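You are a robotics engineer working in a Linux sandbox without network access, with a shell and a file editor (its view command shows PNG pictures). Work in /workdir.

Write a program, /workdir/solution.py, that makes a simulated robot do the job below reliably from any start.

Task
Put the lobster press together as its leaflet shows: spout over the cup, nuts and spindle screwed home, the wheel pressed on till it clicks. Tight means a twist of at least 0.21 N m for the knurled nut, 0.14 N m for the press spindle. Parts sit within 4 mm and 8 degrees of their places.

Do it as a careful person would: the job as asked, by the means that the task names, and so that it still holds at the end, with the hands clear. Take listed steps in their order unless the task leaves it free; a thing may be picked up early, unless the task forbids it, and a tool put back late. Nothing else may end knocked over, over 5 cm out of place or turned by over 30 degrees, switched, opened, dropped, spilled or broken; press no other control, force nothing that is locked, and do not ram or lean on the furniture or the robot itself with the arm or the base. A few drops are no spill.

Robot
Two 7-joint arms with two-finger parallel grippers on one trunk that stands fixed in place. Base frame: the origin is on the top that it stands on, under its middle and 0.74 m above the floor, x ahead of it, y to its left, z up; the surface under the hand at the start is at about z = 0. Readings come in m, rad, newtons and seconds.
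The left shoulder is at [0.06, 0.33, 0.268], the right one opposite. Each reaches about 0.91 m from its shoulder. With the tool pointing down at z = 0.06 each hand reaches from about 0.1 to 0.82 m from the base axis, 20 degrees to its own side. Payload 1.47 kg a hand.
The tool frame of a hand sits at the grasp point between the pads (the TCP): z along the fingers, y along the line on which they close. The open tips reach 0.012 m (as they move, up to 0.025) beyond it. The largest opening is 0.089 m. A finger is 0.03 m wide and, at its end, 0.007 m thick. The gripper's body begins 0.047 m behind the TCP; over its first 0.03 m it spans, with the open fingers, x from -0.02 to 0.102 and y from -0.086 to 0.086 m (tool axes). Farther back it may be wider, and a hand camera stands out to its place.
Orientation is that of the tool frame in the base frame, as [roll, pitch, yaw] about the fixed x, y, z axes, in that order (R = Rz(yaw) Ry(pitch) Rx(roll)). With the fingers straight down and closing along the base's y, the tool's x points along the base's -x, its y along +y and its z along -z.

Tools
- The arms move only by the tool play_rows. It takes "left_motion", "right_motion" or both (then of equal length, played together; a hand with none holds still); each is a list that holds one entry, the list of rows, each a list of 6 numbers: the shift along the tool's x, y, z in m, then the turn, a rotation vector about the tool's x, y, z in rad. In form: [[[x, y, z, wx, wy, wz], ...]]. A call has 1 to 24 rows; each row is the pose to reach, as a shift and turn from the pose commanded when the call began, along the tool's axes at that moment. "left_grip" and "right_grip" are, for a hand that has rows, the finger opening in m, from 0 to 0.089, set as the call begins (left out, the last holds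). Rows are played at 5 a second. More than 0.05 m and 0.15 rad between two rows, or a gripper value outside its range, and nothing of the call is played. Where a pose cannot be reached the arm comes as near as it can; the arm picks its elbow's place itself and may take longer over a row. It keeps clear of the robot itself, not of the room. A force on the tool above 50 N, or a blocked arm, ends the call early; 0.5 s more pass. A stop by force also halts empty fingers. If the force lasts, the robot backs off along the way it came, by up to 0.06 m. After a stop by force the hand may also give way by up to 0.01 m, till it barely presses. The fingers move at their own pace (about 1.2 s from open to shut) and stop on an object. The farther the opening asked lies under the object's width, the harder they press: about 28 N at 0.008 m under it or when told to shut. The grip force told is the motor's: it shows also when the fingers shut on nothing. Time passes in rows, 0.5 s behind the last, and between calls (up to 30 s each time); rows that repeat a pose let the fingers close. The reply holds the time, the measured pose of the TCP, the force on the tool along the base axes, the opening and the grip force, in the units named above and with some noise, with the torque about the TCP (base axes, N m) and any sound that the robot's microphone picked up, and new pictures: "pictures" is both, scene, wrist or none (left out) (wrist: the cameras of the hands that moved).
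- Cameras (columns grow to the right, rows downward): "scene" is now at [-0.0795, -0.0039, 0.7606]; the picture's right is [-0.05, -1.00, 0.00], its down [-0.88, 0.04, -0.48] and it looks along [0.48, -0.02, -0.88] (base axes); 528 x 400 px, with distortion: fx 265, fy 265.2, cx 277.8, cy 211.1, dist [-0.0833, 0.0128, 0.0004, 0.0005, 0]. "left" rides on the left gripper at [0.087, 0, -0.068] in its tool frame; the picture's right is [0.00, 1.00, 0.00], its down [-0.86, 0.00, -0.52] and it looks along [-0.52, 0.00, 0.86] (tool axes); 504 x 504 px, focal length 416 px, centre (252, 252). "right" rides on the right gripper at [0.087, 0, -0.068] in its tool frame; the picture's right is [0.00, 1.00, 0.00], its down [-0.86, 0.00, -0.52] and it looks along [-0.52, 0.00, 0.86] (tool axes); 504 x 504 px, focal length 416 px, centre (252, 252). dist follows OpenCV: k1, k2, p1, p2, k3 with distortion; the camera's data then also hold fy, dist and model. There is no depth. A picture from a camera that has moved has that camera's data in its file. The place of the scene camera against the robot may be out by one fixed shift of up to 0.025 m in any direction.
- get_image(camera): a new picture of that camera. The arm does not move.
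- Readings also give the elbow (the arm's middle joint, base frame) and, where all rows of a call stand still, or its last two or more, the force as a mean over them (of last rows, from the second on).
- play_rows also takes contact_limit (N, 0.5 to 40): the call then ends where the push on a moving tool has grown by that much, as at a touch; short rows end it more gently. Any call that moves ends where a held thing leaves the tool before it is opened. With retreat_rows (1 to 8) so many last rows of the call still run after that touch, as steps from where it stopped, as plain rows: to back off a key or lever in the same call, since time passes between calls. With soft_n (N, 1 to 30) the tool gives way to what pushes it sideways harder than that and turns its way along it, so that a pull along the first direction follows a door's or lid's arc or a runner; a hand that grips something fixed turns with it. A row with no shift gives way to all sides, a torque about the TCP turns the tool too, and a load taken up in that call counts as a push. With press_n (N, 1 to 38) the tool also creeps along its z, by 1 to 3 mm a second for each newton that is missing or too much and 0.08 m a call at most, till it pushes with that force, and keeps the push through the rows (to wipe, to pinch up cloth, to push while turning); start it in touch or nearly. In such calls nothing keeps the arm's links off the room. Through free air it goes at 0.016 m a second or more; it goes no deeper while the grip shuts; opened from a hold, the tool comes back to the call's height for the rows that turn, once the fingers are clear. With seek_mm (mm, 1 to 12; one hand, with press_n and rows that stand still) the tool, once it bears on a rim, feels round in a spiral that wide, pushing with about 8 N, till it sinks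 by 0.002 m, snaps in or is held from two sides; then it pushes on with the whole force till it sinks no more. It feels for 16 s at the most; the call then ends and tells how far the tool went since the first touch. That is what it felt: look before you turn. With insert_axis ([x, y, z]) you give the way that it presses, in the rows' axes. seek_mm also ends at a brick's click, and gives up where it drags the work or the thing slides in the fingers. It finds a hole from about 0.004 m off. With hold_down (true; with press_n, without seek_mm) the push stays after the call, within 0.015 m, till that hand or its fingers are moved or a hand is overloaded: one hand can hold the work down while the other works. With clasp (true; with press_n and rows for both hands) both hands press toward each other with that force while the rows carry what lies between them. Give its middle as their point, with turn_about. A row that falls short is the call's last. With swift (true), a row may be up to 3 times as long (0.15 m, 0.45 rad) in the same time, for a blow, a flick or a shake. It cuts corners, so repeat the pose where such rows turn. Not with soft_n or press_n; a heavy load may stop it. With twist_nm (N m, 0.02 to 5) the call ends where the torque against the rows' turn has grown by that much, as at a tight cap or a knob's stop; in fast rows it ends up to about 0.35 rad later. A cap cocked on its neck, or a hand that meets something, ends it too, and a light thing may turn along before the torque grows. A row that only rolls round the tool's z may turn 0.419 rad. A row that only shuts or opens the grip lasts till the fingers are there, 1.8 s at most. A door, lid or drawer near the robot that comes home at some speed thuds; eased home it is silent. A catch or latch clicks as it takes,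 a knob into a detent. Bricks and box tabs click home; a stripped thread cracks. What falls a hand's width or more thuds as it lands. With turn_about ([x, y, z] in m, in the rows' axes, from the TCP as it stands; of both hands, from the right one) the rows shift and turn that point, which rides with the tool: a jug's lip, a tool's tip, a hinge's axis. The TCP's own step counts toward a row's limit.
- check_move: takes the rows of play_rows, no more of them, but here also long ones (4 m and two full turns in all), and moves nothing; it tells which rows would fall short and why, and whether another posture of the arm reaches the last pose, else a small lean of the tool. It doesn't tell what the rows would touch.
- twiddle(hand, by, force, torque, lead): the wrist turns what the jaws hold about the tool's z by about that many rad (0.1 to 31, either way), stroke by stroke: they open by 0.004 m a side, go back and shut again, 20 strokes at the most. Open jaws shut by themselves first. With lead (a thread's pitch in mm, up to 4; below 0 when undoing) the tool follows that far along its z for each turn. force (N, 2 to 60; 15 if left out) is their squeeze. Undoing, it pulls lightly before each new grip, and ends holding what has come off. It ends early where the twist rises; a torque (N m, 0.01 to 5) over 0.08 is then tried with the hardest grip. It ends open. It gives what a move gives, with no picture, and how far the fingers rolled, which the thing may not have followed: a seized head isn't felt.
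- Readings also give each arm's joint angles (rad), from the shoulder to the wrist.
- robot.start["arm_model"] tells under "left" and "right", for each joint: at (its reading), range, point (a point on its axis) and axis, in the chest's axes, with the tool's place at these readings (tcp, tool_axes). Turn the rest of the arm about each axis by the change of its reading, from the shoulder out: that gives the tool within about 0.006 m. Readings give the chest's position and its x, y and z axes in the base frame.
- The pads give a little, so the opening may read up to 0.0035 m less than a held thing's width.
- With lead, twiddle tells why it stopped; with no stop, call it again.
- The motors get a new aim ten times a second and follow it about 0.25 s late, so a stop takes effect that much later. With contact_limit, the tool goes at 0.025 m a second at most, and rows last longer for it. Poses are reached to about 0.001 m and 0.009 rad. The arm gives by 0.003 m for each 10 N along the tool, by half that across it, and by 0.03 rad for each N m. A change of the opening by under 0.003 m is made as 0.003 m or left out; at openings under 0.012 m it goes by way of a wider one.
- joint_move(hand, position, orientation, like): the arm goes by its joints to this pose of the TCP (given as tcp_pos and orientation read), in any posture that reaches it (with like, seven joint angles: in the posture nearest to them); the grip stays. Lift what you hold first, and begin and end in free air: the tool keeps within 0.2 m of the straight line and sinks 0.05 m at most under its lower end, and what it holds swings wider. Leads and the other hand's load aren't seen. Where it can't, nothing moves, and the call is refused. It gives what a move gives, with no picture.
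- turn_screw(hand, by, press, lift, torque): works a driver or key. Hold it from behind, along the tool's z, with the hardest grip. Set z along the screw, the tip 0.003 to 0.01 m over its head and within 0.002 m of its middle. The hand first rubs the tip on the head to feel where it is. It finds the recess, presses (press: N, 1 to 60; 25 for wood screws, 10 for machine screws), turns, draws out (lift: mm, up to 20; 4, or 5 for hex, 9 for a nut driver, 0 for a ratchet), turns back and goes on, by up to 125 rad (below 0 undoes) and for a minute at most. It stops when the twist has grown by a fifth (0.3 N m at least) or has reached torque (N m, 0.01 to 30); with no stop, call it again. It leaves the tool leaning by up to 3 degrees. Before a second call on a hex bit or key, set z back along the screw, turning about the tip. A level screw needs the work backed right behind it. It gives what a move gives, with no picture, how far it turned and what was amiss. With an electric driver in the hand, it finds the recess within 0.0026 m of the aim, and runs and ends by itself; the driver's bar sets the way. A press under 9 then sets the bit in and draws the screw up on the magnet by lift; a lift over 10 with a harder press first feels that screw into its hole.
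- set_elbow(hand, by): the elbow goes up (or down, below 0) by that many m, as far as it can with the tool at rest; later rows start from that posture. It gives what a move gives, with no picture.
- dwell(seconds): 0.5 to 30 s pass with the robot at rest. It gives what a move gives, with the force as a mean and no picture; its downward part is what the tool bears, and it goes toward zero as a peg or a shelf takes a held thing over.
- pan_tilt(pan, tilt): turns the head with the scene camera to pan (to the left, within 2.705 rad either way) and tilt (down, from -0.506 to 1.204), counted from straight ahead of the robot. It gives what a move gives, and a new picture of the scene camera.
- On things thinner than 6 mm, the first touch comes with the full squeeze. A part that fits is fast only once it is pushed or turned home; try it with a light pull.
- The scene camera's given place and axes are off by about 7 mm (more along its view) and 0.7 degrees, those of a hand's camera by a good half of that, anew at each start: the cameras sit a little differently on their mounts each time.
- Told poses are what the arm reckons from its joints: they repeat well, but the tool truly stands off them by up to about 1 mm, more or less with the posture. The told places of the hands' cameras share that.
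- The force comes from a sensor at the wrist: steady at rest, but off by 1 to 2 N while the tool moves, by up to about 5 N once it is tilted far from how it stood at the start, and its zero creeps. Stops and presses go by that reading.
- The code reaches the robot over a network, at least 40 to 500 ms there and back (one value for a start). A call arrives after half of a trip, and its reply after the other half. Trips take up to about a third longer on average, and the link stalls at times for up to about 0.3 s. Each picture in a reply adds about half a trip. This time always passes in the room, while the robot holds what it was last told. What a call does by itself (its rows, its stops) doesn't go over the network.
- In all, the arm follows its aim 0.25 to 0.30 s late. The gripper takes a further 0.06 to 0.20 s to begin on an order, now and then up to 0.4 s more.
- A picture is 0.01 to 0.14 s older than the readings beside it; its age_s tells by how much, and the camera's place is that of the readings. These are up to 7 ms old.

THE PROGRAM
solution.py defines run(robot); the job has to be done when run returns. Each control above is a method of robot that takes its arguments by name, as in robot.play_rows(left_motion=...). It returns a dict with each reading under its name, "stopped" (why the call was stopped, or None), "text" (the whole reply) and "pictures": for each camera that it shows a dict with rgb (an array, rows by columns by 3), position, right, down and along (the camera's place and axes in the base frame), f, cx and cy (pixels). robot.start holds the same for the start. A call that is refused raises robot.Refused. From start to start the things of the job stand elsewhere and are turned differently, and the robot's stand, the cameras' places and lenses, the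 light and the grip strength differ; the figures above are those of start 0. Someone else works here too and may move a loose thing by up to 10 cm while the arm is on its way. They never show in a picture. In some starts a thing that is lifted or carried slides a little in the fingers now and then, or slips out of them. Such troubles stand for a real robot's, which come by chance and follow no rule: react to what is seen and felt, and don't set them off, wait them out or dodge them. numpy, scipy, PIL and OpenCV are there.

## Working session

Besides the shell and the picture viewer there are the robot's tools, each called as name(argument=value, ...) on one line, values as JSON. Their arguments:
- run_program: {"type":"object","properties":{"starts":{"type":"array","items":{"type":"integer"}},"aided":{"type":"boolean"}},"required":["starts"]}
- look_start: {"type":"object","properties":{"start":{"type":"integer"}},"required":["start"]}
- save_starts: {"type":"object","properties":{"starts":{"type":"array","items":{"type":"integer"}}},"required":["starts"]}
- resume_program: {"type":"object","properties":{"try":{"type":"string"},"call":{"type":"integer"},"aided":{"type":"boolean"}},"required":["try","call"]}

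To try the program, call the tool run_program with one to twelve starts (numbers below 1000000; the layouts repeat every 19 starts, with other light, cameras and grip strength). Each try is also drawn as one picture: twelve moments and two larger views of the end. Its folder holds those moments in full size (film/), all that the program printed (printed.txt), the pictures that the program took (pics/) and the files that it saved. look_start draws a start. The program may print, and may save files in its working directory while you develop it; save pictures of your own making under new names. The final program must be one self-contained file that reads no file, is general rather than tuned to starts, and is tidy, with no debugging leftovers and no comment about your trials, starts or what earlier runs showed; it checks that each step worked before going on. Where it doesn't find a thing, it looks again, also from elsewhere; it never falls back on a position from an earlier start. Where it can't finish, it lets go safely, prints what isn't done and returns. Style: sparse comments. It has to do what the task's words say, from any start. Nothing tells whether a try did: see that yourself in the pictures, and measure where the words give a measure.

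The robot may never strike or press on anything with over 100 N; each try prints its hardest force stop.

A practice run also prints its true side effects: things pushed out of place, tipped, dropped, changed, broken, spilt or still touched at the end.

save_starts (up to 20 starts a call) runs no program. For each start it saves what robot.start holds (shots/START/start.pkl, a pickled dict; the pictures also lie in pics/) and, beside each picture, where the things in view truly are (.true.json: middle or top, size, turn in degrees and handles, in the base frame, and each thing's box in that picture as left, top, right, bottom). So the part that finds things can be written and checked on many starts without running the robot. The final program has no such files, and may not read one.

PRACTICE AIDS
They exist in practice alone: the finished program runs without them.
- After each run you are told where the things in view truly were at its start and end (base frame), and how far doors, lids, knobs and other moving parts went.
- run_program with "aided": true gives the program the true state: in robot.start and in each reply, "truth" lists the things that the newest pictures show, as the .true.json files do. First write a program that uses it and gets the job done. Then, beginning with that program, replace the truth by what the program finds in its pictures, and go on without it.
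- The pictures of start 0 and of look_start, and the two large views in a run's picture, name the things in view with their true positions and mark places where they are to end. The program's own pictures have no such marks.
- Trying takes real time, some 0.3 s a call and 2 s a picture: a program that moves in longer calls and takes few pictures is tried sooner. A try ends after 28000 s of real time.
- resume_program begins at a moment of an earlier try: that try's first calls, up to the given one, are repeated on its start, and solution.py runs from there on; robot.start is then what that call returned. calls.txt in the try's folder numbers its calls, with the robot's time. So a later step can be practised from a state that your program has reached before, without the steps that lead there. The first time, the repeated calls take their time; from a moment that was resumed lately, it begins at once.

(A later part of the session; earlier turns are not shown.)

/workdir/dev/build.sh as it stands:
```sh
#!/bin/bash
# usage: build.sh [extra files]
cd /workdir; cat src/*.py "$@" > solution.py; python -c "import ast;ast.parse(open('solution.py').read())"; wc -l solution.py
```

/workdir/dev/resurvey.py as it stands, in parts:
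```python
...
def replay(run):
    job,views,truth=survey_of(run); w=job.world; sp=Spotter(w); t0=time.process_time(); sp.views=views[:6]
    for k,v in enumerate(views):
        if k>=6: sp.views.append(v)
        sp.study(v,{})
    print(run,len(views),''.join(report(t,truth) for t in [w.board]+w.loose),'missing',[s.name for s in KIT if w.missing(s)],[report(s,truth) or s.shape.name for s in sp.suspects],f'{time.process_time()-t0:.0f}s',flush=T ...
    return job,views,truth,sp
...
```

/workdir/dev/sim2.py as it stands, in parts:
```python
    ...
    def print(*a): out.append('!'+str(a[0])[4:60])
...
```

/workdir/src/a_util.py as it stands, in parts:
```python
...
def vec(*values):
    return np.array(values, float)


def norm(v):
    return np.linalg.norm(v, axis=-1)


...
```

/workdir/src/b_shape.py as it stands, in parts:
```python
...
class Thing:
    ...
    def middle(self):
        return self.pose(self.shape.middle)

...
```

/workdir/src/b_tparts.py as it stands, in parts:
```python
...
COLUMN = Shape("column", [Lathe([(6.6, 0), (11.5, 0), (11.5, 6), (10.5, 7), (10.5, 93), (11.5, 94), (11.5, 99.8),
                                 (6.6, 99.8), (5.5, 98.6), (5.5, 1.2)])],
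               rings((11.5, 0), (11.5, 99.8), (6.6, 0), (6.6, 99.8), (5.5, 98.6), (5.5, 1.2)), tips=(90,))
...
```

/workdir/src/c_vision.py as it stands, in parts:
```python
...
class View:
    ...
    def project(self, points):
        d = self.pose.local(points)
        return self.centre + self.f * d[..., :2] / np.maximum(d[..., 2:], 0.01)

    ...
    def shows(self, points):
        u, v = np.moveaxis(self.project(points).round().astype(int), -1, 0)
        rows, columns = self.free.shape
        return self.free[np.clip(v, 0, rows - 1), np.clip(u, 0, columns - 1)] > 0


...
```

```bash
cd /workdir && cat > tmp/t53.py <<'E'
import sys; sys.argv=['x']
exec(open('/workdir/dev/resurvey.py').read())
_sw=sweep
tp=vec(0.458,-0.453,0.058)
def sweep(view,shape,*a,**k):
    r=_sw(view,shape,*a,**k)
    if shape is COLUMN: print(view.n,view.shows(tp[None]),view.project(tp).round(),[(h.middle.round(3).tolist()[:2],round(h.score,2)) for h in r])
    return r
_fit=fit
def fit(views,shape,*a,**k):
    r=_fit(views,shape,*a,**k)
    if shape is COLUMN and norm(r.middle-tp)<0.02: print('   fit',[v.n for v in views],round(r.score,2),round(r.seen,2))
    return r
job,views,truth,sp=replay('028_start62')
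E
timeout 500 python tmp/t53.py
```

```text
1 [ True] [  8. 287.] [([0.46, -0.393], 0.43), ([0.225, -0.203], 0.33), ([0.478, -0.407], 0.15), ([0.455, -0.452], 0.13)]
2 [ True] [323. 390.] [([0.286, -0.515], 0.22), ([0.289, -0.496], 0.15), ([0.317, -0.399], 0.15), ([0.133, -0.562], 0.08)]
3 [False] [  70. -209.] [([0.319, 0.146], 0.15), ([0.213, -0.079], 0.15), ([0.324, 0.102], 0.13), ([0.374, 0.146], 0.13)]
4 [False] [597.  68.] [([0.067, -0.388], 0.17), ([0.023, -0.406], 0.16), ([0.087, -0.381], 0.15), ([0.104, -0.374], 0.11)]
5 [ True] [339. 402.] [([0.286, -0.507], 0.19), ([0.288, -0.487], 0.13), ([0.306, -0.089], 0.08), ([0.128, -0.544], 0.07)]
6 [ True] [485. 146.] [([0.271, -0.575], 0.24), ([0.46, -0.453], 0.17), ([0.379, -0.385], 0.16), ([0.403, -0.748], 0.12)]
7 [False] [ 183. -296.] [([0.291, -0.623], 0.25), ([-0.052, -0.617], 0.2), ([-0.056, -0.595], 0.16), ([-0.058, -0.641], 0.14)]
8 [False] [808. 382.] [([0.372, 0.132], 0.09), ([0.078, 0.27], 0.08), ([0.078, 0.29], 0.08), ([0.184, -0.155], 0.06)]
028_start62 8 wheel 0.63 BAD tilt 14/13 [ 1.  -3.9 -2.2] hand wheel; cup 0.61;  missing ['column'] [] 18s
```

```bash
cd /workdir && dev/build.sh dev/hooks.py
```

```text
2416 solution.py
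```

run_program(starts=[67,69,71,74,77,79,80,82,84,87,91,93], aided=true)

```text
start 67: the program ran to its end; ended at 1277 s after 462 calls; force stops 0; side effects: none; picture: runs/031_start67/film.png
truly, at the start (base frame, m): juice pot middle [0.444, 0.296, 0.033], turned -69.0 degrees; strainer basket middle [0.474, 0.447, 0.041], turned 81.0 degrees; press ram middle [0.218, 0.422, 0.049], turned 60.0 degrees; sauce cup middle [0.207, 0.229, 0.016], turned -177.0 degrees; column foot middle [0.244, 0.124, 0.009], turned 12.0 degrees; fluted column middle [0.446, -0.078, 0.058], turned -90.0 degrees; column foot middle [0.478, 0.002, 0.009], turned 66.0 degrees; fluted column middle [0.446, -0.138, 0.058], turned -90.0 degrees; press bridge middle [0.221, -0.174, 0.014], turned -127.0 degrees; knurled nut middle [0.279, -0.046, 0.021], turned -150.0 degrees; knurled nut middle [0.326, -0.306, 0.013], turned 155.0 degrees; press spindle middle [0.403, -0.125, 0.037], turned -32.0 degrees; hand wheel middle [0.494, -0.252, 0.015], turned 12.0 degrees; lobster press leaflet middle [0.631, 0.132, 0.133], turned -91.0 degrees; parts board middle [0.366, -0.158, 0.019], turned -90.0 degrees
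truly, at the end (base frame, m): juice pot middle [0.372, 0.104, 0.053], turned -90.0 degrees; strainer basket middle [0.386, 0.103, 0.065], turned 84.0 degrees; press ram middle [0.387, 0.104, 0.077], turned 58.0 degrees; sauce cup middle [0.304, 0.104, 0.036], turned -163.0 degrees; column foot middle [0.386, 0.185, 0.029], turned -48.0 degrees; fluted column middle [0.386, 0.023, 0.088], turned -90.0 degrees; column foot middle [0.386, 0.024, 0.029], turned 149.0 degrees; fluted column middle [0.386, 0.184, 0.088], turned -89.0 degrees; press bridge middle [0.387, 0.104, 0.147], turned -90.0 degrees; knurled nut middle [0.386, 0.184, 0.168], turned -168.0 degrees; knurled nut middle [0.386, 0.024, 0.168], turned 133.0 degrees; press spindle middle [0.387, 0.104, 0.157], turned -59.0 degrees; hand wheel middle [0.387, 0.104, 0.185], turned 30.0 degrees; parts board middle [0.366, -0.158, 0.019], turned -90.0 degrees
The foot: the foot had to be set down elsewhere first. # 179
The foot: is no longer where it was. # 186
The press is put together. # 462

start 69: the program ran to its end; ended at 1317 s after 731 calls; force stops 1, the hardest at 50 N; side effects: none; picture: runs/031_start69/film.png
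truly, at the start (base frame, m): juice pot middle [0.281, 0.189, 0.033], turned 90.0 degrees; strainer basket middle [0.403, 0.323, 0.041], turned -60.0 degrees; press ram middle [0.201, 0.344, 0.049], turned -96.0 degrees; sauce cup middle [0.06, 0.182, 0.016], turned -81.0 degrees; column foot middle [0.269, -0.309, 0.017], turned 3.0 degrees; fluted column middle [0.335, -0.17, 0.058], turned -90.0 degrees; column foot middle [0.25, -0.45, 0.009], turned 104.0 degrees; fluted column middle [0.335, -0.23, 0.058], turned -90.0 degrees; press bridge middle [0.169, -0.25, 0.017], turned -90.0 degrees; knurled nut middle [0.226, -0.22, 0.021], turned -138.0 degrees; knurled nut middle [0.058, -0.215, 0.013], turned 136.0 degrees; press spindle middle [0.392, -0.005, 0.029], turned 153.0 degrees; hand wheel middle [0.375, -0.332, 0.02], turned 71.0 degrees; lobster press leaflet middle [0.529, -0.028, 0.133], turned -89.0 degrees; parts board middle [0.255, -0.25, 0.019], turned -90.0 degrees
truly, at the end (base frame, m): juice pot middle [0.271, 0.004, 0.053], turned -91.0 degrees; strainer basket middle [0.286, 0.004, 0.065], turned -79.0 degrees; press ram middle [0.286, 0.005, 0.077], turned -99.0 degrees; sauce cup middle [0.205, 0.003, 0.036], turned -21.0 degrees; column foot middle [0.286, -0.076, 0.029], turned -87.0 degrees; fluted column middle [0.286, 0.084, 0.088], turned -120.0 degrees; column foot middle [0.286, 0.085, 0.029], turned -176.0 degrees; fluted column middle [0.286, -0.076, 0.088], turned -58.0 degrees; press bridge middle [0.286, 0.005, 0.147], turned -90.0 degrees; knurled nut middle [0.286, 0.084, 0.169], turned 30.0 degrees; knurled nut middle [0.058, -0.215, 0.013], turned 136.0 degrees; press spindle middle [0.392, -0.005, 0.029], turned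 153.0 degrees; hand wheel middle [0.375, -0.332, 0.02], turned 71.0 degrees
The basket: is no longer where it was. # 89
The ram: slipped out of the fingers. # 129
The foot: slipped out of the fingers. # 201
The nut: isn't screwed home. # 366
The nut: isn't screwed home. # 395
The nut: isn't screwed home. # 427
The nut: isn't screwed home. # 457
The nut: isn't screwed home. # 484
The nut: isn't screwed home. # 511
The nut: isn't screwed home. # 537
The nut: isn't screwed home. # 563
The nut: isn't screwed home. # 589
The nut: isn't screwed home. # 614
The nut: isn't screwed home. # 642
The nut: isn't screwed home. # 673
The nut: isn't screwed home. # 698
The nut: isn't screwed home. # 730
Giving up: the nut could not be put in place. # 730
Not done: nut, nut, spindle, wheel. # 731

start 71: the program ran to its end; ended at 1322 s after 399 calls; force stops 0; side effects: none; picture: runs/031_start71/film.png
truly, at the start (base frame, m): juice pot middle [0.343, 0.31, 0.033], turned -104.0 degrees; strainer basket middle [0.397, 0.493, 0.041], turned 89.0 degrees; press ram middle [0.276, 0.444, 0.049], turned -118.0 degrees; sauce cup middle [0.185, 0.244, 0.016], turned 94.0 degrees; column foot middle [0.155, 0.008, 0.009], turned 130.0 degrees; fluted column middle [0.396, -0.078, 0.058], turned -90.0 degrees; column foot middle [0.191, 0.083, 0.009], turned -40.0 degrees; fluted column middle [0.396, -0.138, 0.058], turned -90.0 degrees; press bridge middle [0.23, -0.158, 0.017], turned -90.0 degrees; knurled nut middle [0.442, -0.031, 0.013], turned -54.0 degrees; knurled nut middle [0.206, -0.294, 0.013], turned 13.0 degrees; press spindle middle [0.275, -0.201, 0.037], turned 12.0 degrees; hand wheel middle [0.395, -0.231, 0.022], turned -70.0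 degrees; lobster press leaflet middle [0.566, 0.221, 0.133], turned -92.0 degrees; parts board middle [0.316, -0.158, 0.019], turned -90.0 degrees
truly, at the end (base frame, m): juice pot middle [0.322, 0.104, 0.053], turned -90.0 degrees; strainer basket middle [0.336, 0.103, 0.065], turned 70.0 degrees; press ram middle [0.337, 0.103, 0.077], turned -118.0 degrees; sauce cup middle [0.254, 0.104, 0.036], turned 115.0 degrees; column foot middle [0.336, 0.185, 0.029], turned -160.0 degrees; fluted column middle [0.336, 0.184, 0.088], turned -71.0 degrees; column foot middle [0.336, 0.024, 0.029], turned 32.0 degrees; fluted column middle [0.336, 0.025, 0.088], turned -90.0 degrees; press bridge middle [0.337, 0.104, 0.147], turned -90.0 degrees; knurled nut middle [0.336, 0.184, 0.168], turned -76.0 degrees; knurled nut middle [0.336, 0.024, 0.168], turned 30.0 degrees; press spindle middle [0.337, 0.104, 0.157], turned 5.0 degrees; hand wheel middle [0.337, 0.104, 0.185], turned -91.0 degrees
The press is put together. # 399

start 74: the program ran to its end; ended at 1338 s after 466 calls; force stops 0; side effects: none; picture: runs/031_start74/film.png
truly, at the start (base frame, m): juice pot middle [0.348, 0.151, 0.033], turned -58.0 degrees; strainer basket middle [0.452, 0.335, 0.041], turned 34.0 degrees; press ram middle [0.271, 0.336, 0.049], turned 132.0 degrees; sauce cup middle [0.144, 0.002, 0.016], turned 7.0 degrees; column foot middle [0.116, 0.066, 0.009], turned -160.0 degrees; fluted column middle [0.407, -0.144, 0.058], turned -87.0 degrees; column foot middle [0.292, -0.302, 0.017], turned -135.0 degrees; fluted column middle [0.41, -0.204, 0.058], turned -87.0 degrees; press bridge middle [0.239, -0.132, 0.017], turned 170.0 degrees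; knurled nut middle [0.095, -0.176, 0.013], turned -168.0 degrees; knurled nut middle [0.248, -0.438, 0.013], turned 107.0 degrees; press spindle middle [0.414, -0.03, 0.029], turned -3.0 degrees; hand wheel middle [0.431, -0.296, 0.022], turned 75.0 degrees; lobster press leaflet middle [0.578, 0.03, 0.133], turned -89.0 degrees; parts board middle [0.331, -0.228, 0.019], turned -87.0 degrees
truly, at the end (base frame, m): juice pot middle [0.321, 0.004, 0.053], turned -90.0 degrees; strainer basket middle [0.336, 0.003, 0.065], turned 62.0 degrees; press ram middle [0.337, 0.003, 0.077], turned 143.0 degrees; sauce cup middle [0.254, 0.005, 0.036], turned 15.0 degrees; column foot middle [0.335, 0.084, 0.029], turned -149.0 degrees; fluted column middle [0.336, -0.076, 0.088], turned -87.0 degrees; column foot middle [0.336, -0.076, 0.029], turned 135.0 degrees; fluted column middle [0.336, 0.084, 0.088], turned -57.0 degrees; press bridge middle [0.336, 0.004, 0.147], turned 90.0 degrees; knurled nut middle [0.336, -0.076, 0.168], turned -42.0 degrees; knurled nut middle [0.336, 0.084, 0.168], turned 86.0 degrees; press spindle middle [0.336, 0.004, 0.157], turned -50.0 degrees; hand wheel middle [0.336, 0.004, 0.185], turned 90.0 degrees
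The nut: slipped out of the fingers. # 303
The nut: lies otherwise than it seemed. # 315
The nut: is no longer where it was. # 319
The nut: the nut had to be set down elsewhere first. # 346
The press is put together. # 466

start 77: the program ran to its end; ended at 1275 s after 425 calls; force stops 0; side effects: none; picture: runs/031_start77/film.png
truly, at the start (base frame, m): juice pot middle [0.37, 0.354, 0.033], turned 92.0 degrees; strainer basket middle [0.344, 0.499, 0.041], turned 14.0 degrees; press ram middle [0.22, 0.169, 0.049], turned -122.0 degrees; sauce cup middle [0.144, 0.012, 0.016], turned 171.0 degrees; column foot middle [0.225, 0.074, 0.009], turned -71.0 degrees; fluted column middle [0.446, -0.078, 0.058], turned -90.0 degrees; column foot middle [0.213, -0.089, 0.009], turned 171.0 degrees; fluted column middle [0.446, -0.138, 0.058], turned -90.0 degrees; press bridge middle [0.19, -0.242, 0.009], turned -93.0 degrees; knurled nut middle [0.357, -0.193, 0.021], turned -101.0 degrees; knurled nut middle [0.328, -0.036, 0.018], turned 100.0 degrees; press spindle middle [0.529, -0.265, 0.013], turned -147.0 degrees; hand wheel middle [0.367, -0.348, 0.014], turned -155.0 degrees; parts board middle [0.366, -0.158, 0.019], turned -90.0 degrees; lobster press leaflet middle [0.62, 0.104, 0.133], turned -90.0 degrees
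truly, at the end (base frame, m): juice pot middle [0.371, 0.104, 0.053], turned -91.0 degrees; strainer basket middle [0.386, 0.105, 0.065], turned 13.0 degrees; press ram middle [0.386, 0.104, 0.077], turned -121.0 degrees; sauce cup middle [0.304, 0.105, 0.036], turned -136.0 degrees; column foot middle [0.386, 0.184, 0.029], turned 145.0 degrees; fluted column middle [0.386, 0.024, 0.088], turned -90.0 degrees; column foot middle [0.386, 0.024, 0.029], turned -50.0 degrees; fluted column middle [0.386, 0.184, 0.088], turned -90.0 degrees; press bridge middle [0.387, 0.104, 0.147], turned -90.0 degrees; knurled nut middle [0.386, 0.184, 0.168], turned 175.0 degrees; knurled nut middle [0.386, 0.024, 0.168], turned 75.0 degrees; press spindle middle [0.387, 0.104, 0.157], turned -100.0 degrees; hand wheel middle [0.387, 0.104, 0.185], turned -150.0 degrees; parts board middle [0.366, -0.158, 0.019], turned -90.0 degrees
The cup: is no longer where it was. # 41
The press is put together. # 425

start 79: the program ran to its end; ended at 1211 s after 421 calls; force stops 0; side effects: none; picture: runs/031_start79/film.png
truly, at the start (base frame, m): juice pot middle [0.191, 0.04, 0.033], turned 84.0 degrees; strainer basket middle [0.564, 0.328, 0.041], turned -130.0 degrees; press ram middle [0.294, 0.277, 0.049], turned -8.0 degrees; sauce cup middle [0.278, 0.19, 0.016], turned 154.0 degrees; column foot middle [0.412, 0.194, 0.009], turned 35.0 degrees; fluted column middle [0.446, -0.128, 0.058], turned -90.0 degrees; column foot middle [0.219, -0.076, 0.009], turned 97.0 degrees; fluted column middle [0.446, -0.188, 0.058], turned -90.0 degrees; press bridge middle [0.28, -0.208, 0.017], turned -90.0 degrees; knurled nut middle [0.404, -0.373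, 0.013], turned -22.0 degrees; knurled nut middle [0.352, -0.25, 0.021], turned 90.0 degrees; press spindle middle [0.182, -0.207, 0.029], turned -60.0 degrees; hand wheel middle [0.485, -0.279, 0.02], turned 83.0 degrees; lobster press leaflet middle [0.615, 0.027, 0.133], turned -86.0 degrees; parts board middle [0.366, -0.208, 0.019], turned -90.0 degrees
truly, at the end (base frame, m): juice pot middle [0.371, 0.054, 0.053], turned -90.0 degrees; strainer basket middle [0.386, 0.054, 0.065], turned -131.0 degrees; press ram middle [0.386, 0.054, 0.077], turned -8.0 degrees; sauce cup middle [0.304, 0.054, 0.036], turned -145.0 degrees; column foot middle [0.386, 0.134, 0.029], turned 35.0 degrees; fluted column middle [0.387, 0.134, 0.088], turned -90.0 degrees; column foot middle [0.386, -0.027, 0.029], turned -56.0 degrees; fluted column middle [0.386, -0.026, 0.088], turned -90.0 degrees; press bridge middle [0.386, 0.054, 0.147], turned -90.0 degrees; knurled nut middle [0.386, 0.134, 0.168], turned -45.0 degrees; knurled nut middle [0.386, -0.026, 0.168], turned 80.0 degrees; press spindle middle [0.386, 0.054, 0.157], turned -127.0 degrees; hand wheel middle [0.386, 0.054, 0.185], turned 90.0 degrees; parts board middle [0.366, -0.208, 0.019], turned -90.0 degrees
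The foot: is no longer where it was. # 133
The press is put together. # 421

start 80: the program ran to its end; ended at 1245 s after 412 calls; force stops 0; side effects: none; picture: runs/031_start80/film.png
truly, at the start (base frame, m): juice pot middle [0.351, 0.14, 0.033], turned 13.0 degrees; strainer basket middle [0.499, 0.331, 0.041], turned 79.0 degrees; press ram middle [0.19, -0.07, 0.049], turned -10.0 degrees; sauce cup middle [0.118, 0.195, 0.016], turned 47.0 degrees; column foot middle [0.203, -0.187, 0.009], turned 35.0 degrees; fluted column middle [0.446, -0.228, 0.058], turned -90.0 degrees; column foot middle [0.14, -0.208, 0.009], turned -113.0 degrees; fluted column middle [0.446, -0.288, 0.058], turned -90.0 degrees; press bridge middle [0.28, -0.308, 0.017], turned -90.0 degrees; knurled nut middle [0.393, -0.178, 0.013], turned -76.0 degrees; knurled nut middle [0.289, -0.457, 0.013], turned 94.0 degrees; press spindle middle [0.388, -0.228, 0.038], turned -90.0 degrees; hand wheel middle [0.418, -0.363, 0.022], turned -90.0 degrees; lobster press leaflet middle [0.596, -0.016, 0.133], turned -89.0 degrees; parts board middle [0.366, -0.308, 0.019], turned -90.0 degrees
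truly, at the end (base frame, m): juice pot middle [0.372, -0.045, 0.053], turned -91.0 degrees; strainer basket middle [0.386, -0.047, 0.065], turned 59.0 degrees; press ram middle [0.387, -0.047, 0.077], turned -10.0 degrees; sauce cup middle [0.304, -0.046, 0.036], turned 108.0 degrees; column foot middle [0.386, 0.035, 0.029], turned 35.0 degrees; fluted column middle [0.386, 0.034, 0.088], turned -90.0 degrees; column foot middle [0.387, -0.126, 0.029], turned 48.0 degrees; fluted column middle [0.387, -0.126, 0.088], turned -90.0 degrees; press bridge middle [0.386, -0.045, 0.147], turned -90.0 degrees; knurled nut middle [0.386, -0.126, 0.168], turned -99.0 degrees; knurled nut middle [0.386, 0.034, 0.168], turned 72.0 degrees; hand wheel middle [0.386, -0.045, 0.185], turned -89.0 degrees; parts board middle [0.366, -0.308, 0.019], turned -90.0 degrees
The press is put together. # 412

start 82: the program ran to its end; ended at 1349 s after 479 calls; force stops 0; side effects: none; picture: runs/031_start82/film.png
truly, at the start (base frame, m): juice pot middle [0.428, 0.181, 0.033], turned 95.0 degrees; strainer basket middle [0.503, 0.389, 0.041], turned -150.0 degrees; press ram middle [0.246, 0.208, 0.049], turned -46.0 degrees; sauce cup middle [0.157, -0.034, 0.016], turned 68.0 degrees; column foot middle [0.148, 0.08, 0.009], turned -90.0 degrees; fluted column middle [0.446, -0.178, 0.058], turned -90.0 degrees; column foot middle [0.45, -0.125, 0.009], turned 167.0 degrees; fluted column middle [0.446, -0.238, 0.058], turned -90.0 degrees; press bridge middle [0.218, -0.305, 0.014], turned 64.0 degrees; knurled nut middle [0.297, -0.443, 0.013], turned -123.0 degrees; knurled nut middle [0.172, -0.153, 0.013], turned 13.0 degrees; press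 spindle middle [0.224, 0.107, 0.029], turned -147.0 degrees; hand wheel middle [0.418, -0.313, 0.022], turned -90.0 degrees; lobster press leaflet middle [0.616, -0.002, 0.133], turned -92.0 degrees; parts board middle [0.366, -0.258, 0.019], turned -90.0 degrees
truly, at the end (base frame, m): juice pot middle [0.371, 0.004, 0.053], turned -90.0 degrees; strainer basket middle [0.386, 0.003, 0.065], turned -170.0 degrees; press ram middle [0.387, 0.003, 0.077], turned -46.0 degrees; sauce cup middle [0.303, 0.004, 0.036], turned 87.0 degrees; column foot middle [0.387, 0.084, 0.029], turned 19.0 degrees; fluted column middle [0.386, 0.084, 0.088], turned -91.0 degrees; column foot middle [0.386, -0.076, 0.029], turned -53.0 degrees; fluted column middle [0.387, -0.076, 0.088], turned -90.0 degrees; press bridge middle [0.386, 0.004, 0.147], turned 90.0 degrees; knurled nut middle [0.386, 0.084, 0.168], turned -146.0 degrees; knurled nut middle [0.386, -0.076, 0.168], turned -3.0 degrees; press spindle middle [0.386, 0.004, 0.157], turned -155.0 degrees; hand wheel middle [0.386, 0.004, 0.185], turned -90.0 degrees; parts board middle [0.366, -0.258, 0.019], turned -90.0 degrees
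The cup: is no longer where it was. # 70
The foot: the foot had to be set down elsewhere first. # 219
The press is put together. # 479

start 84: the program ran to its end; ended at 1319 s after 423 calls; force stops 0; side effects: none; picture: runs/031_start84/film.png
truly, at the start (base frame, m): juice pot middle [0.348, 0.274, 0.033], turned 18.0 degrees; strainer basket middle [0.352, 0.436, 0.041], turned -67.0 degrees; press ram middle [0.218, 0.399, 0.049], turned 106.0 degrees; sauce cup middle [0.126, 0.214, 0.016], turned 148.0 degrees; column foot middle [0.121, -0.095, 0.009], turned 87.0 degrees; fluted column middle [0.396, -0.078, 0.058], turned -90.0 degrees; column foot middle [0.321, -0.021, 0.009], turned -77.0 degrees; fluted column middle [0.396, -0.138, 0.058], turned -90.0 degrees; press bridge middle [0.164, -0.252, 0.009], turned -75.0 degrees; knurled nut middle [0.132, 0.049, 0.013], turned 166.0 degrees; knurled nut middle [0.278, -0.329, 0.013], turned -172.0 degrees; press spindle middle [0.188, 0.074, 0.029], turned -27.0 degrees; hand wheel middle [0.393, -0.234, 0.022], turned 112.0 degrees; lobster press leaflet middle [0.557, 0.073, 0.133], turned -89.0 degrees; parts board middle [0.316, -0.158, 0.019], turned -90.0 degrees
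truly, at the end (base frame, m): juice pot middle [0.321, 0.104, 0.053], turned -91.0 degrees; strainer basket middle [0.336, 0.104, 0.065], turned -83.0 degrees; press ram middle [0.336, 0.105, 0.077], turned 57.0 degrees; sauce cup middle [0.254, 0.105, 0.036], turned 126.0 degrees; column foot middle [0.335, 0.024, 0.029], turned -23.0 degrees; fluted column middle [0.335, 0.184, 0.088], turned -89.0 degrees; column foot middle [0.336, 0.185, 0.029], turned 98.0 degrees; fluted column middle [0.337, 0.024, 0.088], turned -90.0 degrees; press bridge middle [0.336, 0.104, 0.147], turned -90.0 degrees; knurled nut middle [0.336, 0.184, 0.168], turned 145.0 degrees; knurled nut middle [0.336, 0.024, 0.168], turned 166.0 degrees; press spindle middle [0.336, 0.104, 0.157], turned -94.0 degrees; hand wheel middle [0.336, 0.104, 0.185], turned 90.0 degrees
The foot: slipped out of the fingers. # 44
The press is put together. # 423

start 87: the program ran to its end; ended at 1273 s after 442 calls; force stops 0; side effects: none; picture: runs/031_start87/film.png
truly, at the start (base frame, m): juice pot middle [0.302, 0.256, 0.033], turned 84.0 degrees; strainer basket middle [0.445, 0.374, 0.041], turned 180.0 degrees; press ram middle [0.183, 0.45, 0.049], turned 61.0 degrees; sauce cup middle [0.47, 0.114, 0.016], turned -129.0 degrees; column foot middle [0.209, 0.138, 0.009], turned -166.0 degrees; fluted column middle [0.446, -0.078, 0.058], turned -90.0 degrees; column foot middle [0.389, -0.346, 0.009], turned 56.0 degrees; fluted column middle [0.446, -0.138, 0.058], turned -90.0 degrees; press bridge middle [0.146, -0.048, 0.009], turned 64.0 degrees; knurled nut middle [0.187, -0.248, 0.013], turned 124.0 degrees; knurled nut middle [0.243, -0.336,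 0.013], turned -133.0 degrees; press spindle middle [0.351, -0.013, 0.029], turned 82.0 degrees; hand wheel middle [0.418, -0.213, 0.022], turned -90.0 degrees; lobster press leaflet middle [0.628, 0.132, 0.133], turned -89.0 degrees; parts board middle [0.366, -0.158, 0.019], turned -90.0 degrees
truly, at the end (base frame, m): juice pot middle [0.371, 0.104, 0.053], turned -91.0 degrees; strainer basket middle [0.387, 0.105, 0.065], turned 179.0 degrees; press ram middle [0.386, 0.104, 0.077], turned 41.0 degrees; sauce cup middle [0.305, 0.103, 0.036], turned -130.0 degrees; column foot middle [0.386, 0.184, 0.029], turned 54.0 degrees; fluted column middle [0.386, 0.023, 0.088], turned -90.0 degrees; column foot middle [0.386, 0.023, 0.029], turned -54.0 degrees; fluted column middle [0.386, 0.184, 0.088], turned -81.0 degrees; press bridge middle [0.386, 0.103, 0.147], turned 90.0 degrees; knurled nut middle [0.386, 0.024, 0.168], turned 61.0 degrees; knurled nut middle [0.386, 0.184, 0.168], turned -167.0 degrees; press spindle middle [0.386, 0.103, 0.157], turned 117.0 degrees; hand wheel middle [0.386, 0.103, 0.185], turned -91.0 degrees; parts board middle [0.366, -0.158, 0.019], turned -90.0 degrees
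The bridge: is no longer where it was. # 246
The press is put together. # 442

start 91: the program ran to its end; ended at 1377 s after 440 calls; force stops 0; side effects: none; picture: runs/031_start91/film.png
truly, at the start (base frame, m): juice pot middle [0.416, 0.292, 0.033], turned -87.0 degrees; strainer basket middle [0.474, 0.476, 0.041], turned -45.0 degrees; press ram middle [0.177, 0.261, 0.049], turned 169.0 degrees; sauce cup middle [0.239, 0.034, 0.016], turned -20.0 degrees; column foot middle [0.304, -0.059, 0.017], turned -95.0 degrees; fluted column middle [0.446, -0.078, 0.058], turned -90.0 degrees; column foot middle [0.359, -0.333, 0.009], turned 167.0 degrees; fluted column middle [0.446, -0.138, 0.058], turned -90.0 degrees; press bridge middle [0.253, -0.203, 0.017], turned -72.0 degrees; knurled nut middle [0.484, -0.021, 0.013], turned -131.0 degrees; knurled nut middle [0.37, -0.19, 0.021], turned -137.0 degrees; press spindle middle [0.121, -0.018, 0.029], turned -171.0 degrees; hand wheel middle [0.475, -0.245, 0.022], turned -174.0 degrees; parts board middle [0.366, -0.158, 0.019], turned -90.0 degrees; lobster press leaflet middle [0.627, 0.13, 0.133], turned -89.0 degrees
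truly, at the end (base frame, m): juice pot middle [0.372, 0.104, 0.053], turned -90.0 degrees; strainer basket middle [0.386, 0.104, 0.065], turned -65.0 degrees; press ram middle [0.386, 0.104, 0.077], turned -160.0 degrees; sauce cup middle [0.305, 0.104, 0.036], turned -19.0 degrees; column foot middle [0.385, 0.184, 0.029], turned -135.0 degrees; fluted column middle [0.386, 0.184, 0.088], turned -91.0 degrees; column foot middle [0.386, 0.024, 0.029], turned 76.0 degrees; fluted column middle [0.386, 0.025, 0.088], turned -90.0 degrees; press bridge middle [0.386, 0.104, 0.147], turned -90.0 degrees; knurled nut middle [0.386, 0.184, 0.168], turned -154.0 degrees; knurled nut middle [0.386, 0.024, 0.168], turned -158.0 degrees; press spindle middle [0.386, 0.104, 0.157], turned 134.0 degrees; hand wheel middle [0.386, 0.104, 0.185], turned -150.0 degrees; parts board middle [0.366, -0.158, 0.019], turned -90.0 degrees
The bridge: the hand met something. # 234
The bridge: is no longer where it was. # 246
The press is put together. # 440

start 93: the program ran to its end; ended at 1256 s after 448 calls; force stops 0; side effects: none; picture: runs/031_start93/film.png
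truly, at the start (base frame, m): juice pot middle [0.348, 0.151, 0.033], turned -58.0 degrees; strainer basket middle [0.452, 0.335, 0.041], turned 34.0 degrees; press ram middle [0.271, 0.336, 0.049], turned 132.0 degrees; sauce cup middle [0.144, 0.002, 0.016], turned 7.0 degrees; column foot middle [0.116, 0.066, 0.009], turned -160.0 degrees; fluted column middle [0.407, -0.144, 0.058], turned -87.0 degrees; column foot middle [0.292, -0.302, 0.017], turned -135.0 degrees; fluted column middle [0.41, -0.204, 0.058], turned -87.0 degrees; press bridge middle [0.239, -0.132, 0.017], turned 170.0 degrees; knurled nut middle [0.095, -0.176, 0.013], turned -168.0 degrees; press spindle middle [0.414, -0.03, 0.029], turned -3.0 degrees; hand wheel middle [0.431, -0.296, 0.022], turned 75.0 degrees; lobster press leaflet middle [0.578, 0.031, 0.133], turned -89.0 degrees; parts board middle [0.331, -0.228, 0.019], turned -87.0 degrees
truly, at the end (base frame, m): juice pot middle [0.322, 0.004, 0.053], turned -89.0 degrees; strainer basket middle [0.337, 0.003, 0.065], turned 63.0 degrees; press ram middle [0.337, 0.004, 0.077], turned 142.0 degrees; sauce cup middle [0.255, 0.004, 0.036], turned 18.0 degrees; column foot middle [0.336, 0.085, 0.029], turned -130.0 degrees; fluted column middle [0.336, -0.076, 0.088], turned -77.0 degrees; column foot middle [0.336, -0.076, 0.029], turned 164.0 degrees; fluted column middle [0.336, 0.085, 0.088], turned -116.0 degrees; press bridge middle [0.336, 0.004, 0.147], turned 90.0 degrees; knurled nut middle [0.336, 0.084, 0.168], turned -169.0 degrees; knurled nut middle [0.336, -0.076, 0.168], turned 63.0 degrees; press spindle middle [0.336, 0.004, 0.157], turned -50.0 degrees; hand wheel middle [0.336, 0.004, 0.185],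 turned 30.0 degrees
The foot: is no longer where it was. # 157
The nut: the wheel had to be set down elsewhere first. # 319
The nut: is no longer where it was. # 324
The press is put together. # 448
```

```bash
cd /workdir; grep -n "== nut" runs/031_start69/log.txt; grep -v -E "  swing [0-9]+ None" runs/031_start69/log.txt | awk '/== bridge/{f=1} f' | cut -c1-330 | head -70
```

```text
124:== nut left cost 1.293 lean 0.0 True # 312
== bridge right cost 3.314 lean 0.6 True # 287
   confirm [0.2558, -0.1056, 0.6957] 0.911 [0.9114] 0.0 0.615 55
   confirm [0.0061, -0.2804, -0.4839] 0.872 [0.8638, 0.8693] 0.001 0.722 56
    gripped # 296 t 548.1 [-0.4, -0.3, -0.0] [-1.0, 0.0, -4.0] F [0.9, 0.9, -0.1] gap 29.9 []
   inhand [0.0322, 0.0999, 0.6333] [0.9, -1.0, 0.2] 0.76 39.009 57
   inhand [-0.0034, 0.0915, 0.657] [1.2, -1.1, 0.1] 0.76 39.051 57
   TRUE-before [-0.5086, -0.3879, -0.092] TRUE-est [-0.5408, -0.4878, -0.7254] tilt true 0 est 0.4
    entered # 307 t 564.1 [0.3, 0.2, 20.2] [-5.0, -7.0, 0.0] F [0.0, 0.6, -2.6] gap 29.9 []
    slid # 309 t 567.5 [-0.0, 0.3, -0.4] [-5.0, -7.0, 0.0] F [0.3, 0.5, -2.7] gap 29.9 ['stopped in row 5']
   inspect [0.5, 1.8, 0.6] 0.002 0.906 0.651 58
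== nut left cost 1.293 lean 0.0 True # 312
   confirm [-0.5, -1.5, 0.0] 0.735 [0.7349] 0.0 1.0 59
   confirm [-0.0818, -0.002, -0.3189] 0.71 [0.7171, 0.6902] 0.0 1.0 60
    gripped # 323 t 591.7 [-0.1, -0.1, 0.2] [5.0, 3.0, -2.0] F [0.5, 0.3, 0.0] gap 28.3 []
   inhand [-0.1133, 0.022, -0.4399] [-0.0514, -0.1592, -0.0164] 0.521 5.522 61
   inhand [-1.4, 0.0, 1.2] [-0.8, -22.4, 0.1] 0.559 7.987 61
   TRUE-before [-0.5, 0.3, -1.1] TRUE-est [-0.3646, 0.2591, -0.6403] tilt true 0 est 0.3
    entered # 334 t 607.9 [0.1, -0.4, 0.3] [4.0, -4.0, -0.0] F [-0.1, 0.0, 0.5] gap 28.1 ['stopped in row 6']
   inspect [0.6375, -0.3885, -0.1403] 0.001 0.768 1.0 62
    twiddle # 344 t 673.1 [0.3, -0.2, 10.5] [15.0, 6.0, -2442.0] F [0.4, 0.7, 0.1] gap 42.3 ['fingers rolled: 14.992', 'strokes: 6']
    twiddle # 347 t 727.6 [0.5, -0.3, 22.6] [-15.0, 10.0, 163.0] F [-0.2, 0.9, 0.3] gap 0.0 ['fingers rolled: 9.948', 'strokes: 4', 'stopped: the grip shut on nothing']
    twiddle # 351 t 733.0 [-0.7, -0.5, 22.5] [-7.0, 1.0, 161.0] F [0.1, 0.5, 0.6] gap 0.0 ['fingers rolled: 0.0', 'strokes: 0', 'stopped: the jaws are shut, and hold nothing']
    twiddle # 354 t 737.2 [0.3, 0.5, 22.3] [2.0, -0.0, 161.0] F [0.1, 0.5, 0.5] gap 0.0 ['fingers rolled: 0.0', 'strokes: 0', 'stopped: the jaws are shut, and hold nothing']
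    twiddle # 357 t 741.5 [0.2, 0.1, 22.3] [2.0, -0.0, 161.0] F [0.1, 0.6, 0.5] gap 0.0 ['fingers rolled: 0.0', 'strokes: 0', 'stopped: the jaws are shut, and hold nothing']
    twiddle # 361 t 746.9 [0.3, -0.1, 22.4] [2.0, 1.0, 162.0] F [0.2, 0.6, 0.2] gap 0.0 ['fingers rolled: 0.0', 'strokes: 0', 'stopped: the jaws are shut, and hold nothing']
    twiddle # 363 t 750.1 [0.3, -0.1, 22.4] [2.0, 1.0, 162.0] F [0.1, 0.5, 0.1] gap 0.0 ['fingers rolled: 0.0', 'strokes: 0', 'stopped: the jaws are shut, and hold nothing']
   inspect [0.3, 0.4, 1.7] 0.008 0.675 1.0 63
!! The nut: isn't screwed home. # 366
    twiddle # 373 t 803.7 [1.0, -1.1, 19.8] [-6.0, 7.0, -538.0] F [-0.6, 1.2, 1.3] gap 0.0 ['fingers rolled: 9.948', 'strokes: 4', 'stopped: the grip shut on nothing']
    twiddle # 375 t 806.9 [0.0, -0.2, 19.9] [-3.0, -2.0, -536.0] F [-0.1, 0.7, 0.6] gap 0.0 ['fingers rolled: 0.0', 'strokes: 0', 'stopped: the jaws are shut, and hold nothing']
    twiddle # 377 t 810.1 [0.0, -0.2, 19.9] [-3.0, -2.0, -536.0] F [-0.1, 0.6, 0.6] gap 0.0 ['fingers rolled: 0.0', 'strokes: 0', 'stopped: the jaws are shut, and hold nothing']
    twiddle # 381 t 815.4 [-0.1, 0.5, 20.0] [-2.0, -2.0, -536.0] F [-0.2, 0.2, 0.1] gap 0.0 ['fingers rolled: 0.0', 'strokes: 0', 'stopped: the jaws are shut, and hold nothing']
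    twiddle # 383 t 818.8 [-0.1, 0.5, 20.0] [-2.0, -2.0, -536.0] F [-0.3, 0.2, 0.1] gap 0.0 ['fingers rolled: 0.0', 'strokes: 0', 'stopped: the jaws are shut, and hold nothing']
    twiddle # 387 t 824.1 [0.1, -0.5, 19.9] [-3.0, -1.0, -536.0] F [-0.2, 0.8, 0.2] gap 0.0 ['fingers rolled: 0.0', 'strokes: 0', 'stopped: the jaws are shut, and hold nothing']
    twiddle # 391 t 829.4 [0.3, 0.6, 19.9] [-4.0, -1.0, -529.0] F [-0.4, 0.4, 0.2] gap 0.0 ['fingers rolled: 0.0', 'strokes: 0', 'stopped: the jaws are shut, and hold nothing']
   inspect [0.7357, -0.3075, 0.5157] 0.003 0.769 1.0 64
!! The nut: isn't screwed home. # 395
    twiddle # 403 t 845.3 [-0.1, 0.6, 20.0] [-3.0, -2.0, 2.0] F [-0.4, 0.8, 1.0] gap 0.0 ['fingers rolled: 0.0', 'strokes: 0', 'stopped: the grip shut on nothing']
    twiddle # 405 t 848.5 [-0.1, -0.5, 20.0] [-4.0, -1.0, -0.0] F [-0.1, 0.5, 0.4] gap 0.0 ['fingers rolled: 0.0', 'strokes: 0', 'stopped: the jaws are shut, and hold nothing']
    twiddle # 409 t 853.9 [0.1, 0.5, 20.0] [-4.0, -1.0, 2.0] F [-0.3, 0.6, 0.3] gap 0.0 ['fingers rolled: 0.0', 'strokes: 0', 'stopped: the jaws are shut, and hold nothing']
    twiddle # 411 t 857.1 [0.1, 0.3, 20.0] [4.0, -2.0, 1.0] F [-0.2, 0.9, 0.5] gap 0.0 ['fingers rolled: 0.0', 'strokes: 0', 'stopped: the jaws are shut, and hold nothing']
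    twiddle # 414 t 861.4 [0.0, 0.4, 19.8] [-3.0, -2.0, -0.0] F [-0.3, 0.9, 0.3] gap 0.0 ['fingers rolled: 0.0', 'strokes: 0', 'stopped: the jaws are shut, and hold nothing']
    twiddle # 418 t 866.7 [0.3, 0.2, 20.2] [-3.0, -2.0, -0.0] F [-0.5, 0.4, 0.4] gap 0.0 ['fingers rolled: 0.0', 'strokes: 0', 'stopped: the jaws are shut, and hold nothing']
    twiddle # 422 t 872.0 [0.5, -1.0, 20.0] [4.0, -2.0, 1.0] F [0.1, 0.4, 0.5] gap 0.0 ['fingers rolled: 0.0', 'strokes: 0', 'stopped: the jaws are shut, and hold nothing']
   inspect [0.1263, -0.2175, 0.5137] 0.004 0.764 1.0 65
!! The nut: isn't screwed home. # 427
    twiddle # 435 t 888.5 [-0.4, 1.8, 20.2] [-7.0, -7.0, -7.0] F [-0.1, 1.1, 1.1] gap 0.0 ['fingers rolled: 0.0', 'strokes: 0', 'stopped: the grip shut on nothing']
    twiddle # 439 t 893.9 [-0.3, 0.3, 20.0] [-7.0, -7.0, -7.0] F [-0.3, 0.4, 0.5] gap 0.0 ['fingers rolled: 0.0', 'strokes: 0', 'stopped: the jaws are shut, and hold nothing']
    twiddle # 443 t 899.2 [0.7, 0.1, 20.1] [1.0, 2.0, -8.0] F [-0.3, 0.4, 0.7] gap 0.0 ['fingers rolled: 0.0', 'strokes: 0', 'stopped: the jaws are shut, and hold nothing']
    twiddle # 445 t 902.4 [-0.2, 0.2, 20.0] [1.0, 2.0, -8.0] F [0.0, 0.6, 0.7] gap 0.0 ['fingers rolled: 0.0', 'strokes: 0', 'stopped: the jaws are shut, and hold nothing']
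    twiddle # 449 t 907.8 [-0.2, -0.0, 19.9] [-1.0, 4.0, -13.0] F [0.0, 0.8, 0.3] gap 0.0 ['fingers rolled: 0.0', 'strokes: 0', 'stopped: the jaws are shut, and hold nothing']
    twiddle # 451 t 911.0 [-0.3, -0.0, 19.9] [1.0, -5.0, -13.0] F [0.1, 1.0, 0.6] gap 0.0 ['fingers rolled: 0.0', 'strokes: 0', 'stopped: the jaws are shut, and hold nothing']
    twiddle # 454 t 915.2 [0.0, -0.0, 20.0] [0.0, 3.0, -13.0] F [0.0, 0.5, 0.8] gap 0.0 ['fingers rolled: 0.0', 'strokes: 0', 'stopped: the jaws are shut, and hold nothing']
   inspect [0.1288, -0.3451, 0.7343] 0.005 0.753 1.0 66
!! The nut: isn't screwed home. # 457
    twiddle # 465 t 934.3 [-0.7, 0.3, 19.6] [-10.0, 1.0, -4.0] F [-0.3, 1.2, 1.2] gap 0.0 ['fingers rolled: 0.0', 'strokes: 0', 'stopped: the grip shut on nothing']
    twiddle # 467 t 937.5 [0.3, 0.1, 19.6] [-1.0, 2.0, -4.0] F [0.2, 0.5, 0.4] gap 0.0 ['fingers rolled: 0.0', 'strokes: 0', 'stopped: the jaws are shut, and hold nothing']
    twiddle # 469 t 940.7 [0.3, 0.1, 19.6] [-1.0, 2.0, -4.0] F [0.0, 0.5, 0.4] gap 0.0 ['fingers rolled: 0.0', 'strokes: 0', 'stopped: the jaws are shut, and hold nothing']
    twiddle # 473 t 946.0 [0.4, 0.1, 19.7] [-1.0, 2.0, -4.0] F [0.2, 1.0, 0.6] gap 0.0 ['fingers rolled: 0.0', 'strokes: 0', 'stopped: the jaws are shut, and hold nothing']
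    twiddle # 476 t 950.4 [0.2, -0.0, 19.6] [-1.0, 2.0, -4.0] F [0.1, 0.9, 0.6] gap 0.0 ['fingers rolled: 0.0', 'strokes: 0', 'stopped: the jaws are shut, and hold nothing']
    twiddle # 478 t 953.6 [0.2, -0.0, 19.6] [-1.0, 2.0, -4.0] F [0.1, 0.9, 0.6] gap 0.0 ['fingers rolled: 0.0', 'strokes: 0', 'stopped: the jaws are shut, and hold nothing']
    twiddle # 481 t 957.8 [0.1, 0.1, 19.6] [-1.0, 2.0, -4.0] F [0.0, 1.0, 0.6] gap 0.0 ['fingers rolled: 0.0', 'strokes: 0', 'stopped: the jaws are shut, and hold nothing']
   inspect [0.0132, 0.4426, 0.3984] 0.004 0.723 1.0 67
!! The nut: isn't screwed home. # 484
    twiddle # 491 t 971.3 [-1.7, 0.8, 19.4] [1.0, 1.0, -3.0] F [-0.6, 1.3, 1.4] gap 0.0 ['fingers rolled: 0.0', 'strokes: 0', 'stopped: the grip shut on nothing']
    twiddle # 495 t 976.6 [0.4, -0.0, 19.5] [1.0, 1.0, -3.0] F [0.1, 0.6, 0.7] gap 0.0 ['fingers rolled: 0.0', 'strokes: 0', 'stopped: the jaws are shut, and hold nothing']
    twiddle # 497 t 979.9 [0.4, -0.0, 19.5] [1.0, 1.0, -3.0] F [0.1, 0.8, 0.6] gap 0.0 ['fingers rolled: 0.0', 'strokes: 0', 'stopped: the jaws are shut, and hold nothing']
    twiddle # 501 t 985.2 [0.3, -0.1, 19.5] [-1.0, 2.0, -2.0] F [0.0, 0.8, 0.8] gap 0.0 ['fingers rolled: 0.0', 'strokes: 0', 'stopped: the jaws are shut, and hold nothing']
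    twiddle # 503 t 988.4 [0.3, -0.1, 19.5] [-1.0, 2.0, -2.0] F [0.0, 0.5, 1.0] gap 0.0 ['fingers rolled: 0.0', 'strokes: 0', 'stopped: the jaws are shut, and hold nothing']
    twiddle # 506 t 992.7 [0.3, -0.0, 19.4] [-1.0, 2.0, -3.0] F [0.1, 0.5, 0.6] gap 0.0 ['fingers rolled: 0.0', 'strokes: 0', 'stopped: the jaws are shut, and hold nothing']
```

View /workdir/runs/031_start69/film.png

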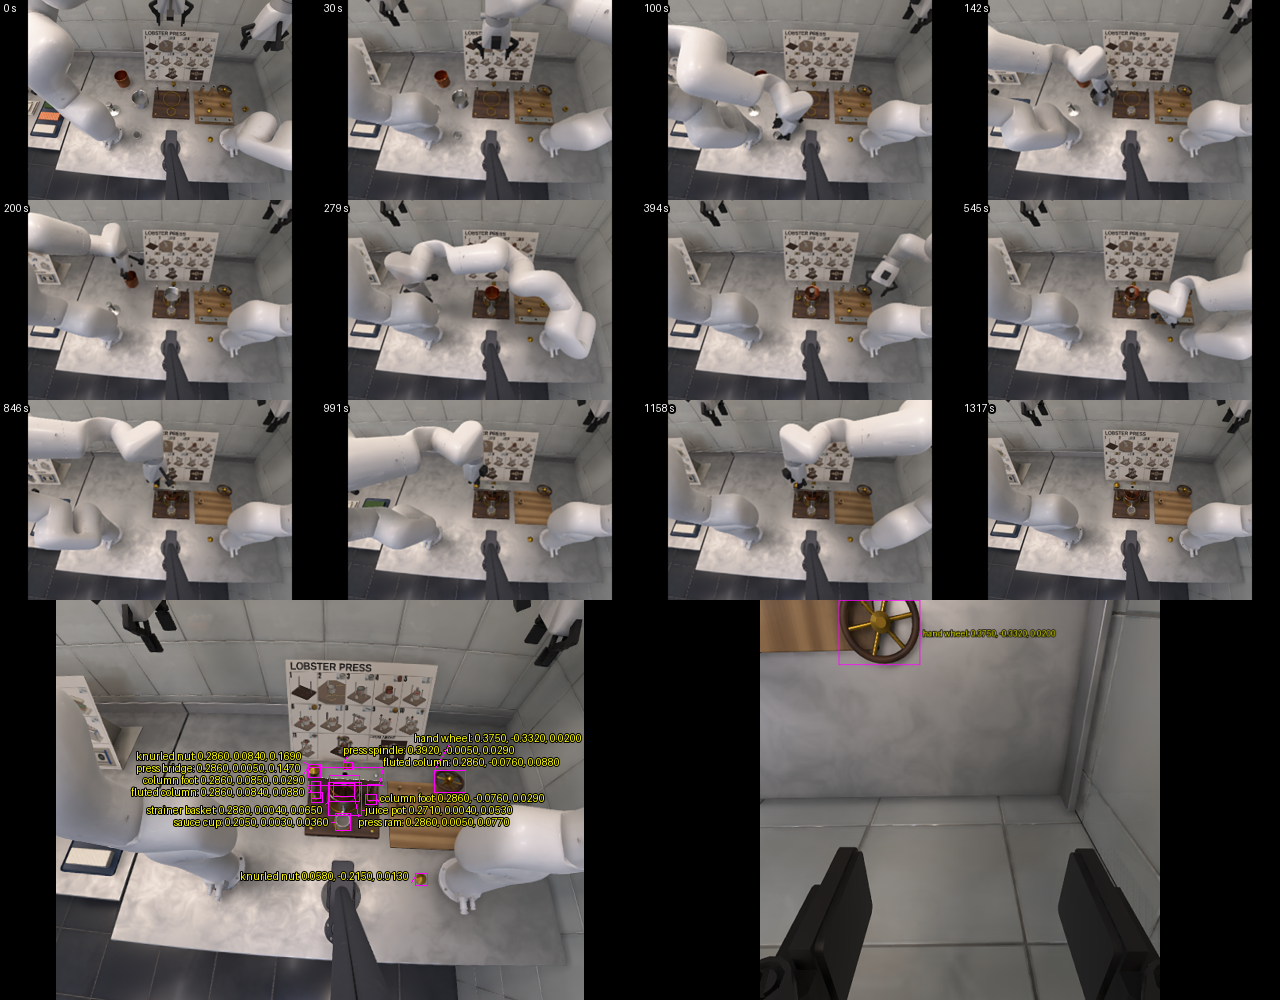

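```bash
cd /workdir && sed -n '338,352p;367,376p;398,405p' runs/031_start69/calls.txt | cut -c1-420; grep -n "call " runs/031_start69/log.txt | cut -c1-260 | head -30; ls runs/031_start69 | head -5
```

```text
338 612.3 s joint_move
339 613.3 s play_rows
340 614.4 s play_rows
341 615.4 s play_rows
342 616.5 s play_rows
343 618.1 s play_rows
344 673.1 s twiddle
345 674.2 s play_rows
346 675.3 s play_rows
347 727.6 s twiddle
348 728.7 s play_rows
349 729.8 s play_rows
350 730.8 s play_rows
351 733.0 s twiddle
352 734.0 s play_rows
367 754.8 s joint_move
368 756.2 s play_rows
369 757.3 s play_rows
370 758.4 s play_rows
371 759.4 s play_rows
372 761.1 s play_rows
373 803.7 s twiddle
374 804.7 s play_rows
375 806.9 s twiddle
376 807.9 s play_rows
398 838.2 s play_rows
399 839.2 s play_rows
400 840.4 s play_rows
401 841.5 s play_rows
402 843.1 s play_rows
403 845.3 s twiddle
404 846.4 s play_rows
405 848.5 s twiddle
47:  call 129 play_rows t 248.6 stopped in row 6 (left hand): the held thing left the tool; the commanded pose is now the measured one None
76:  call 201 play_rows t 379.3 stopped in row 6 (right hand): the held thing left the tool; the commanded pose is now the measured one None
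87:  call 231 right hand out of reach, approached as far as the arm can: row 16 (row 16: the arm would meet the robot's body; short by 0.005 m and 0.0 rad)
calls.txt
film
film.png
log.txt
pics
```

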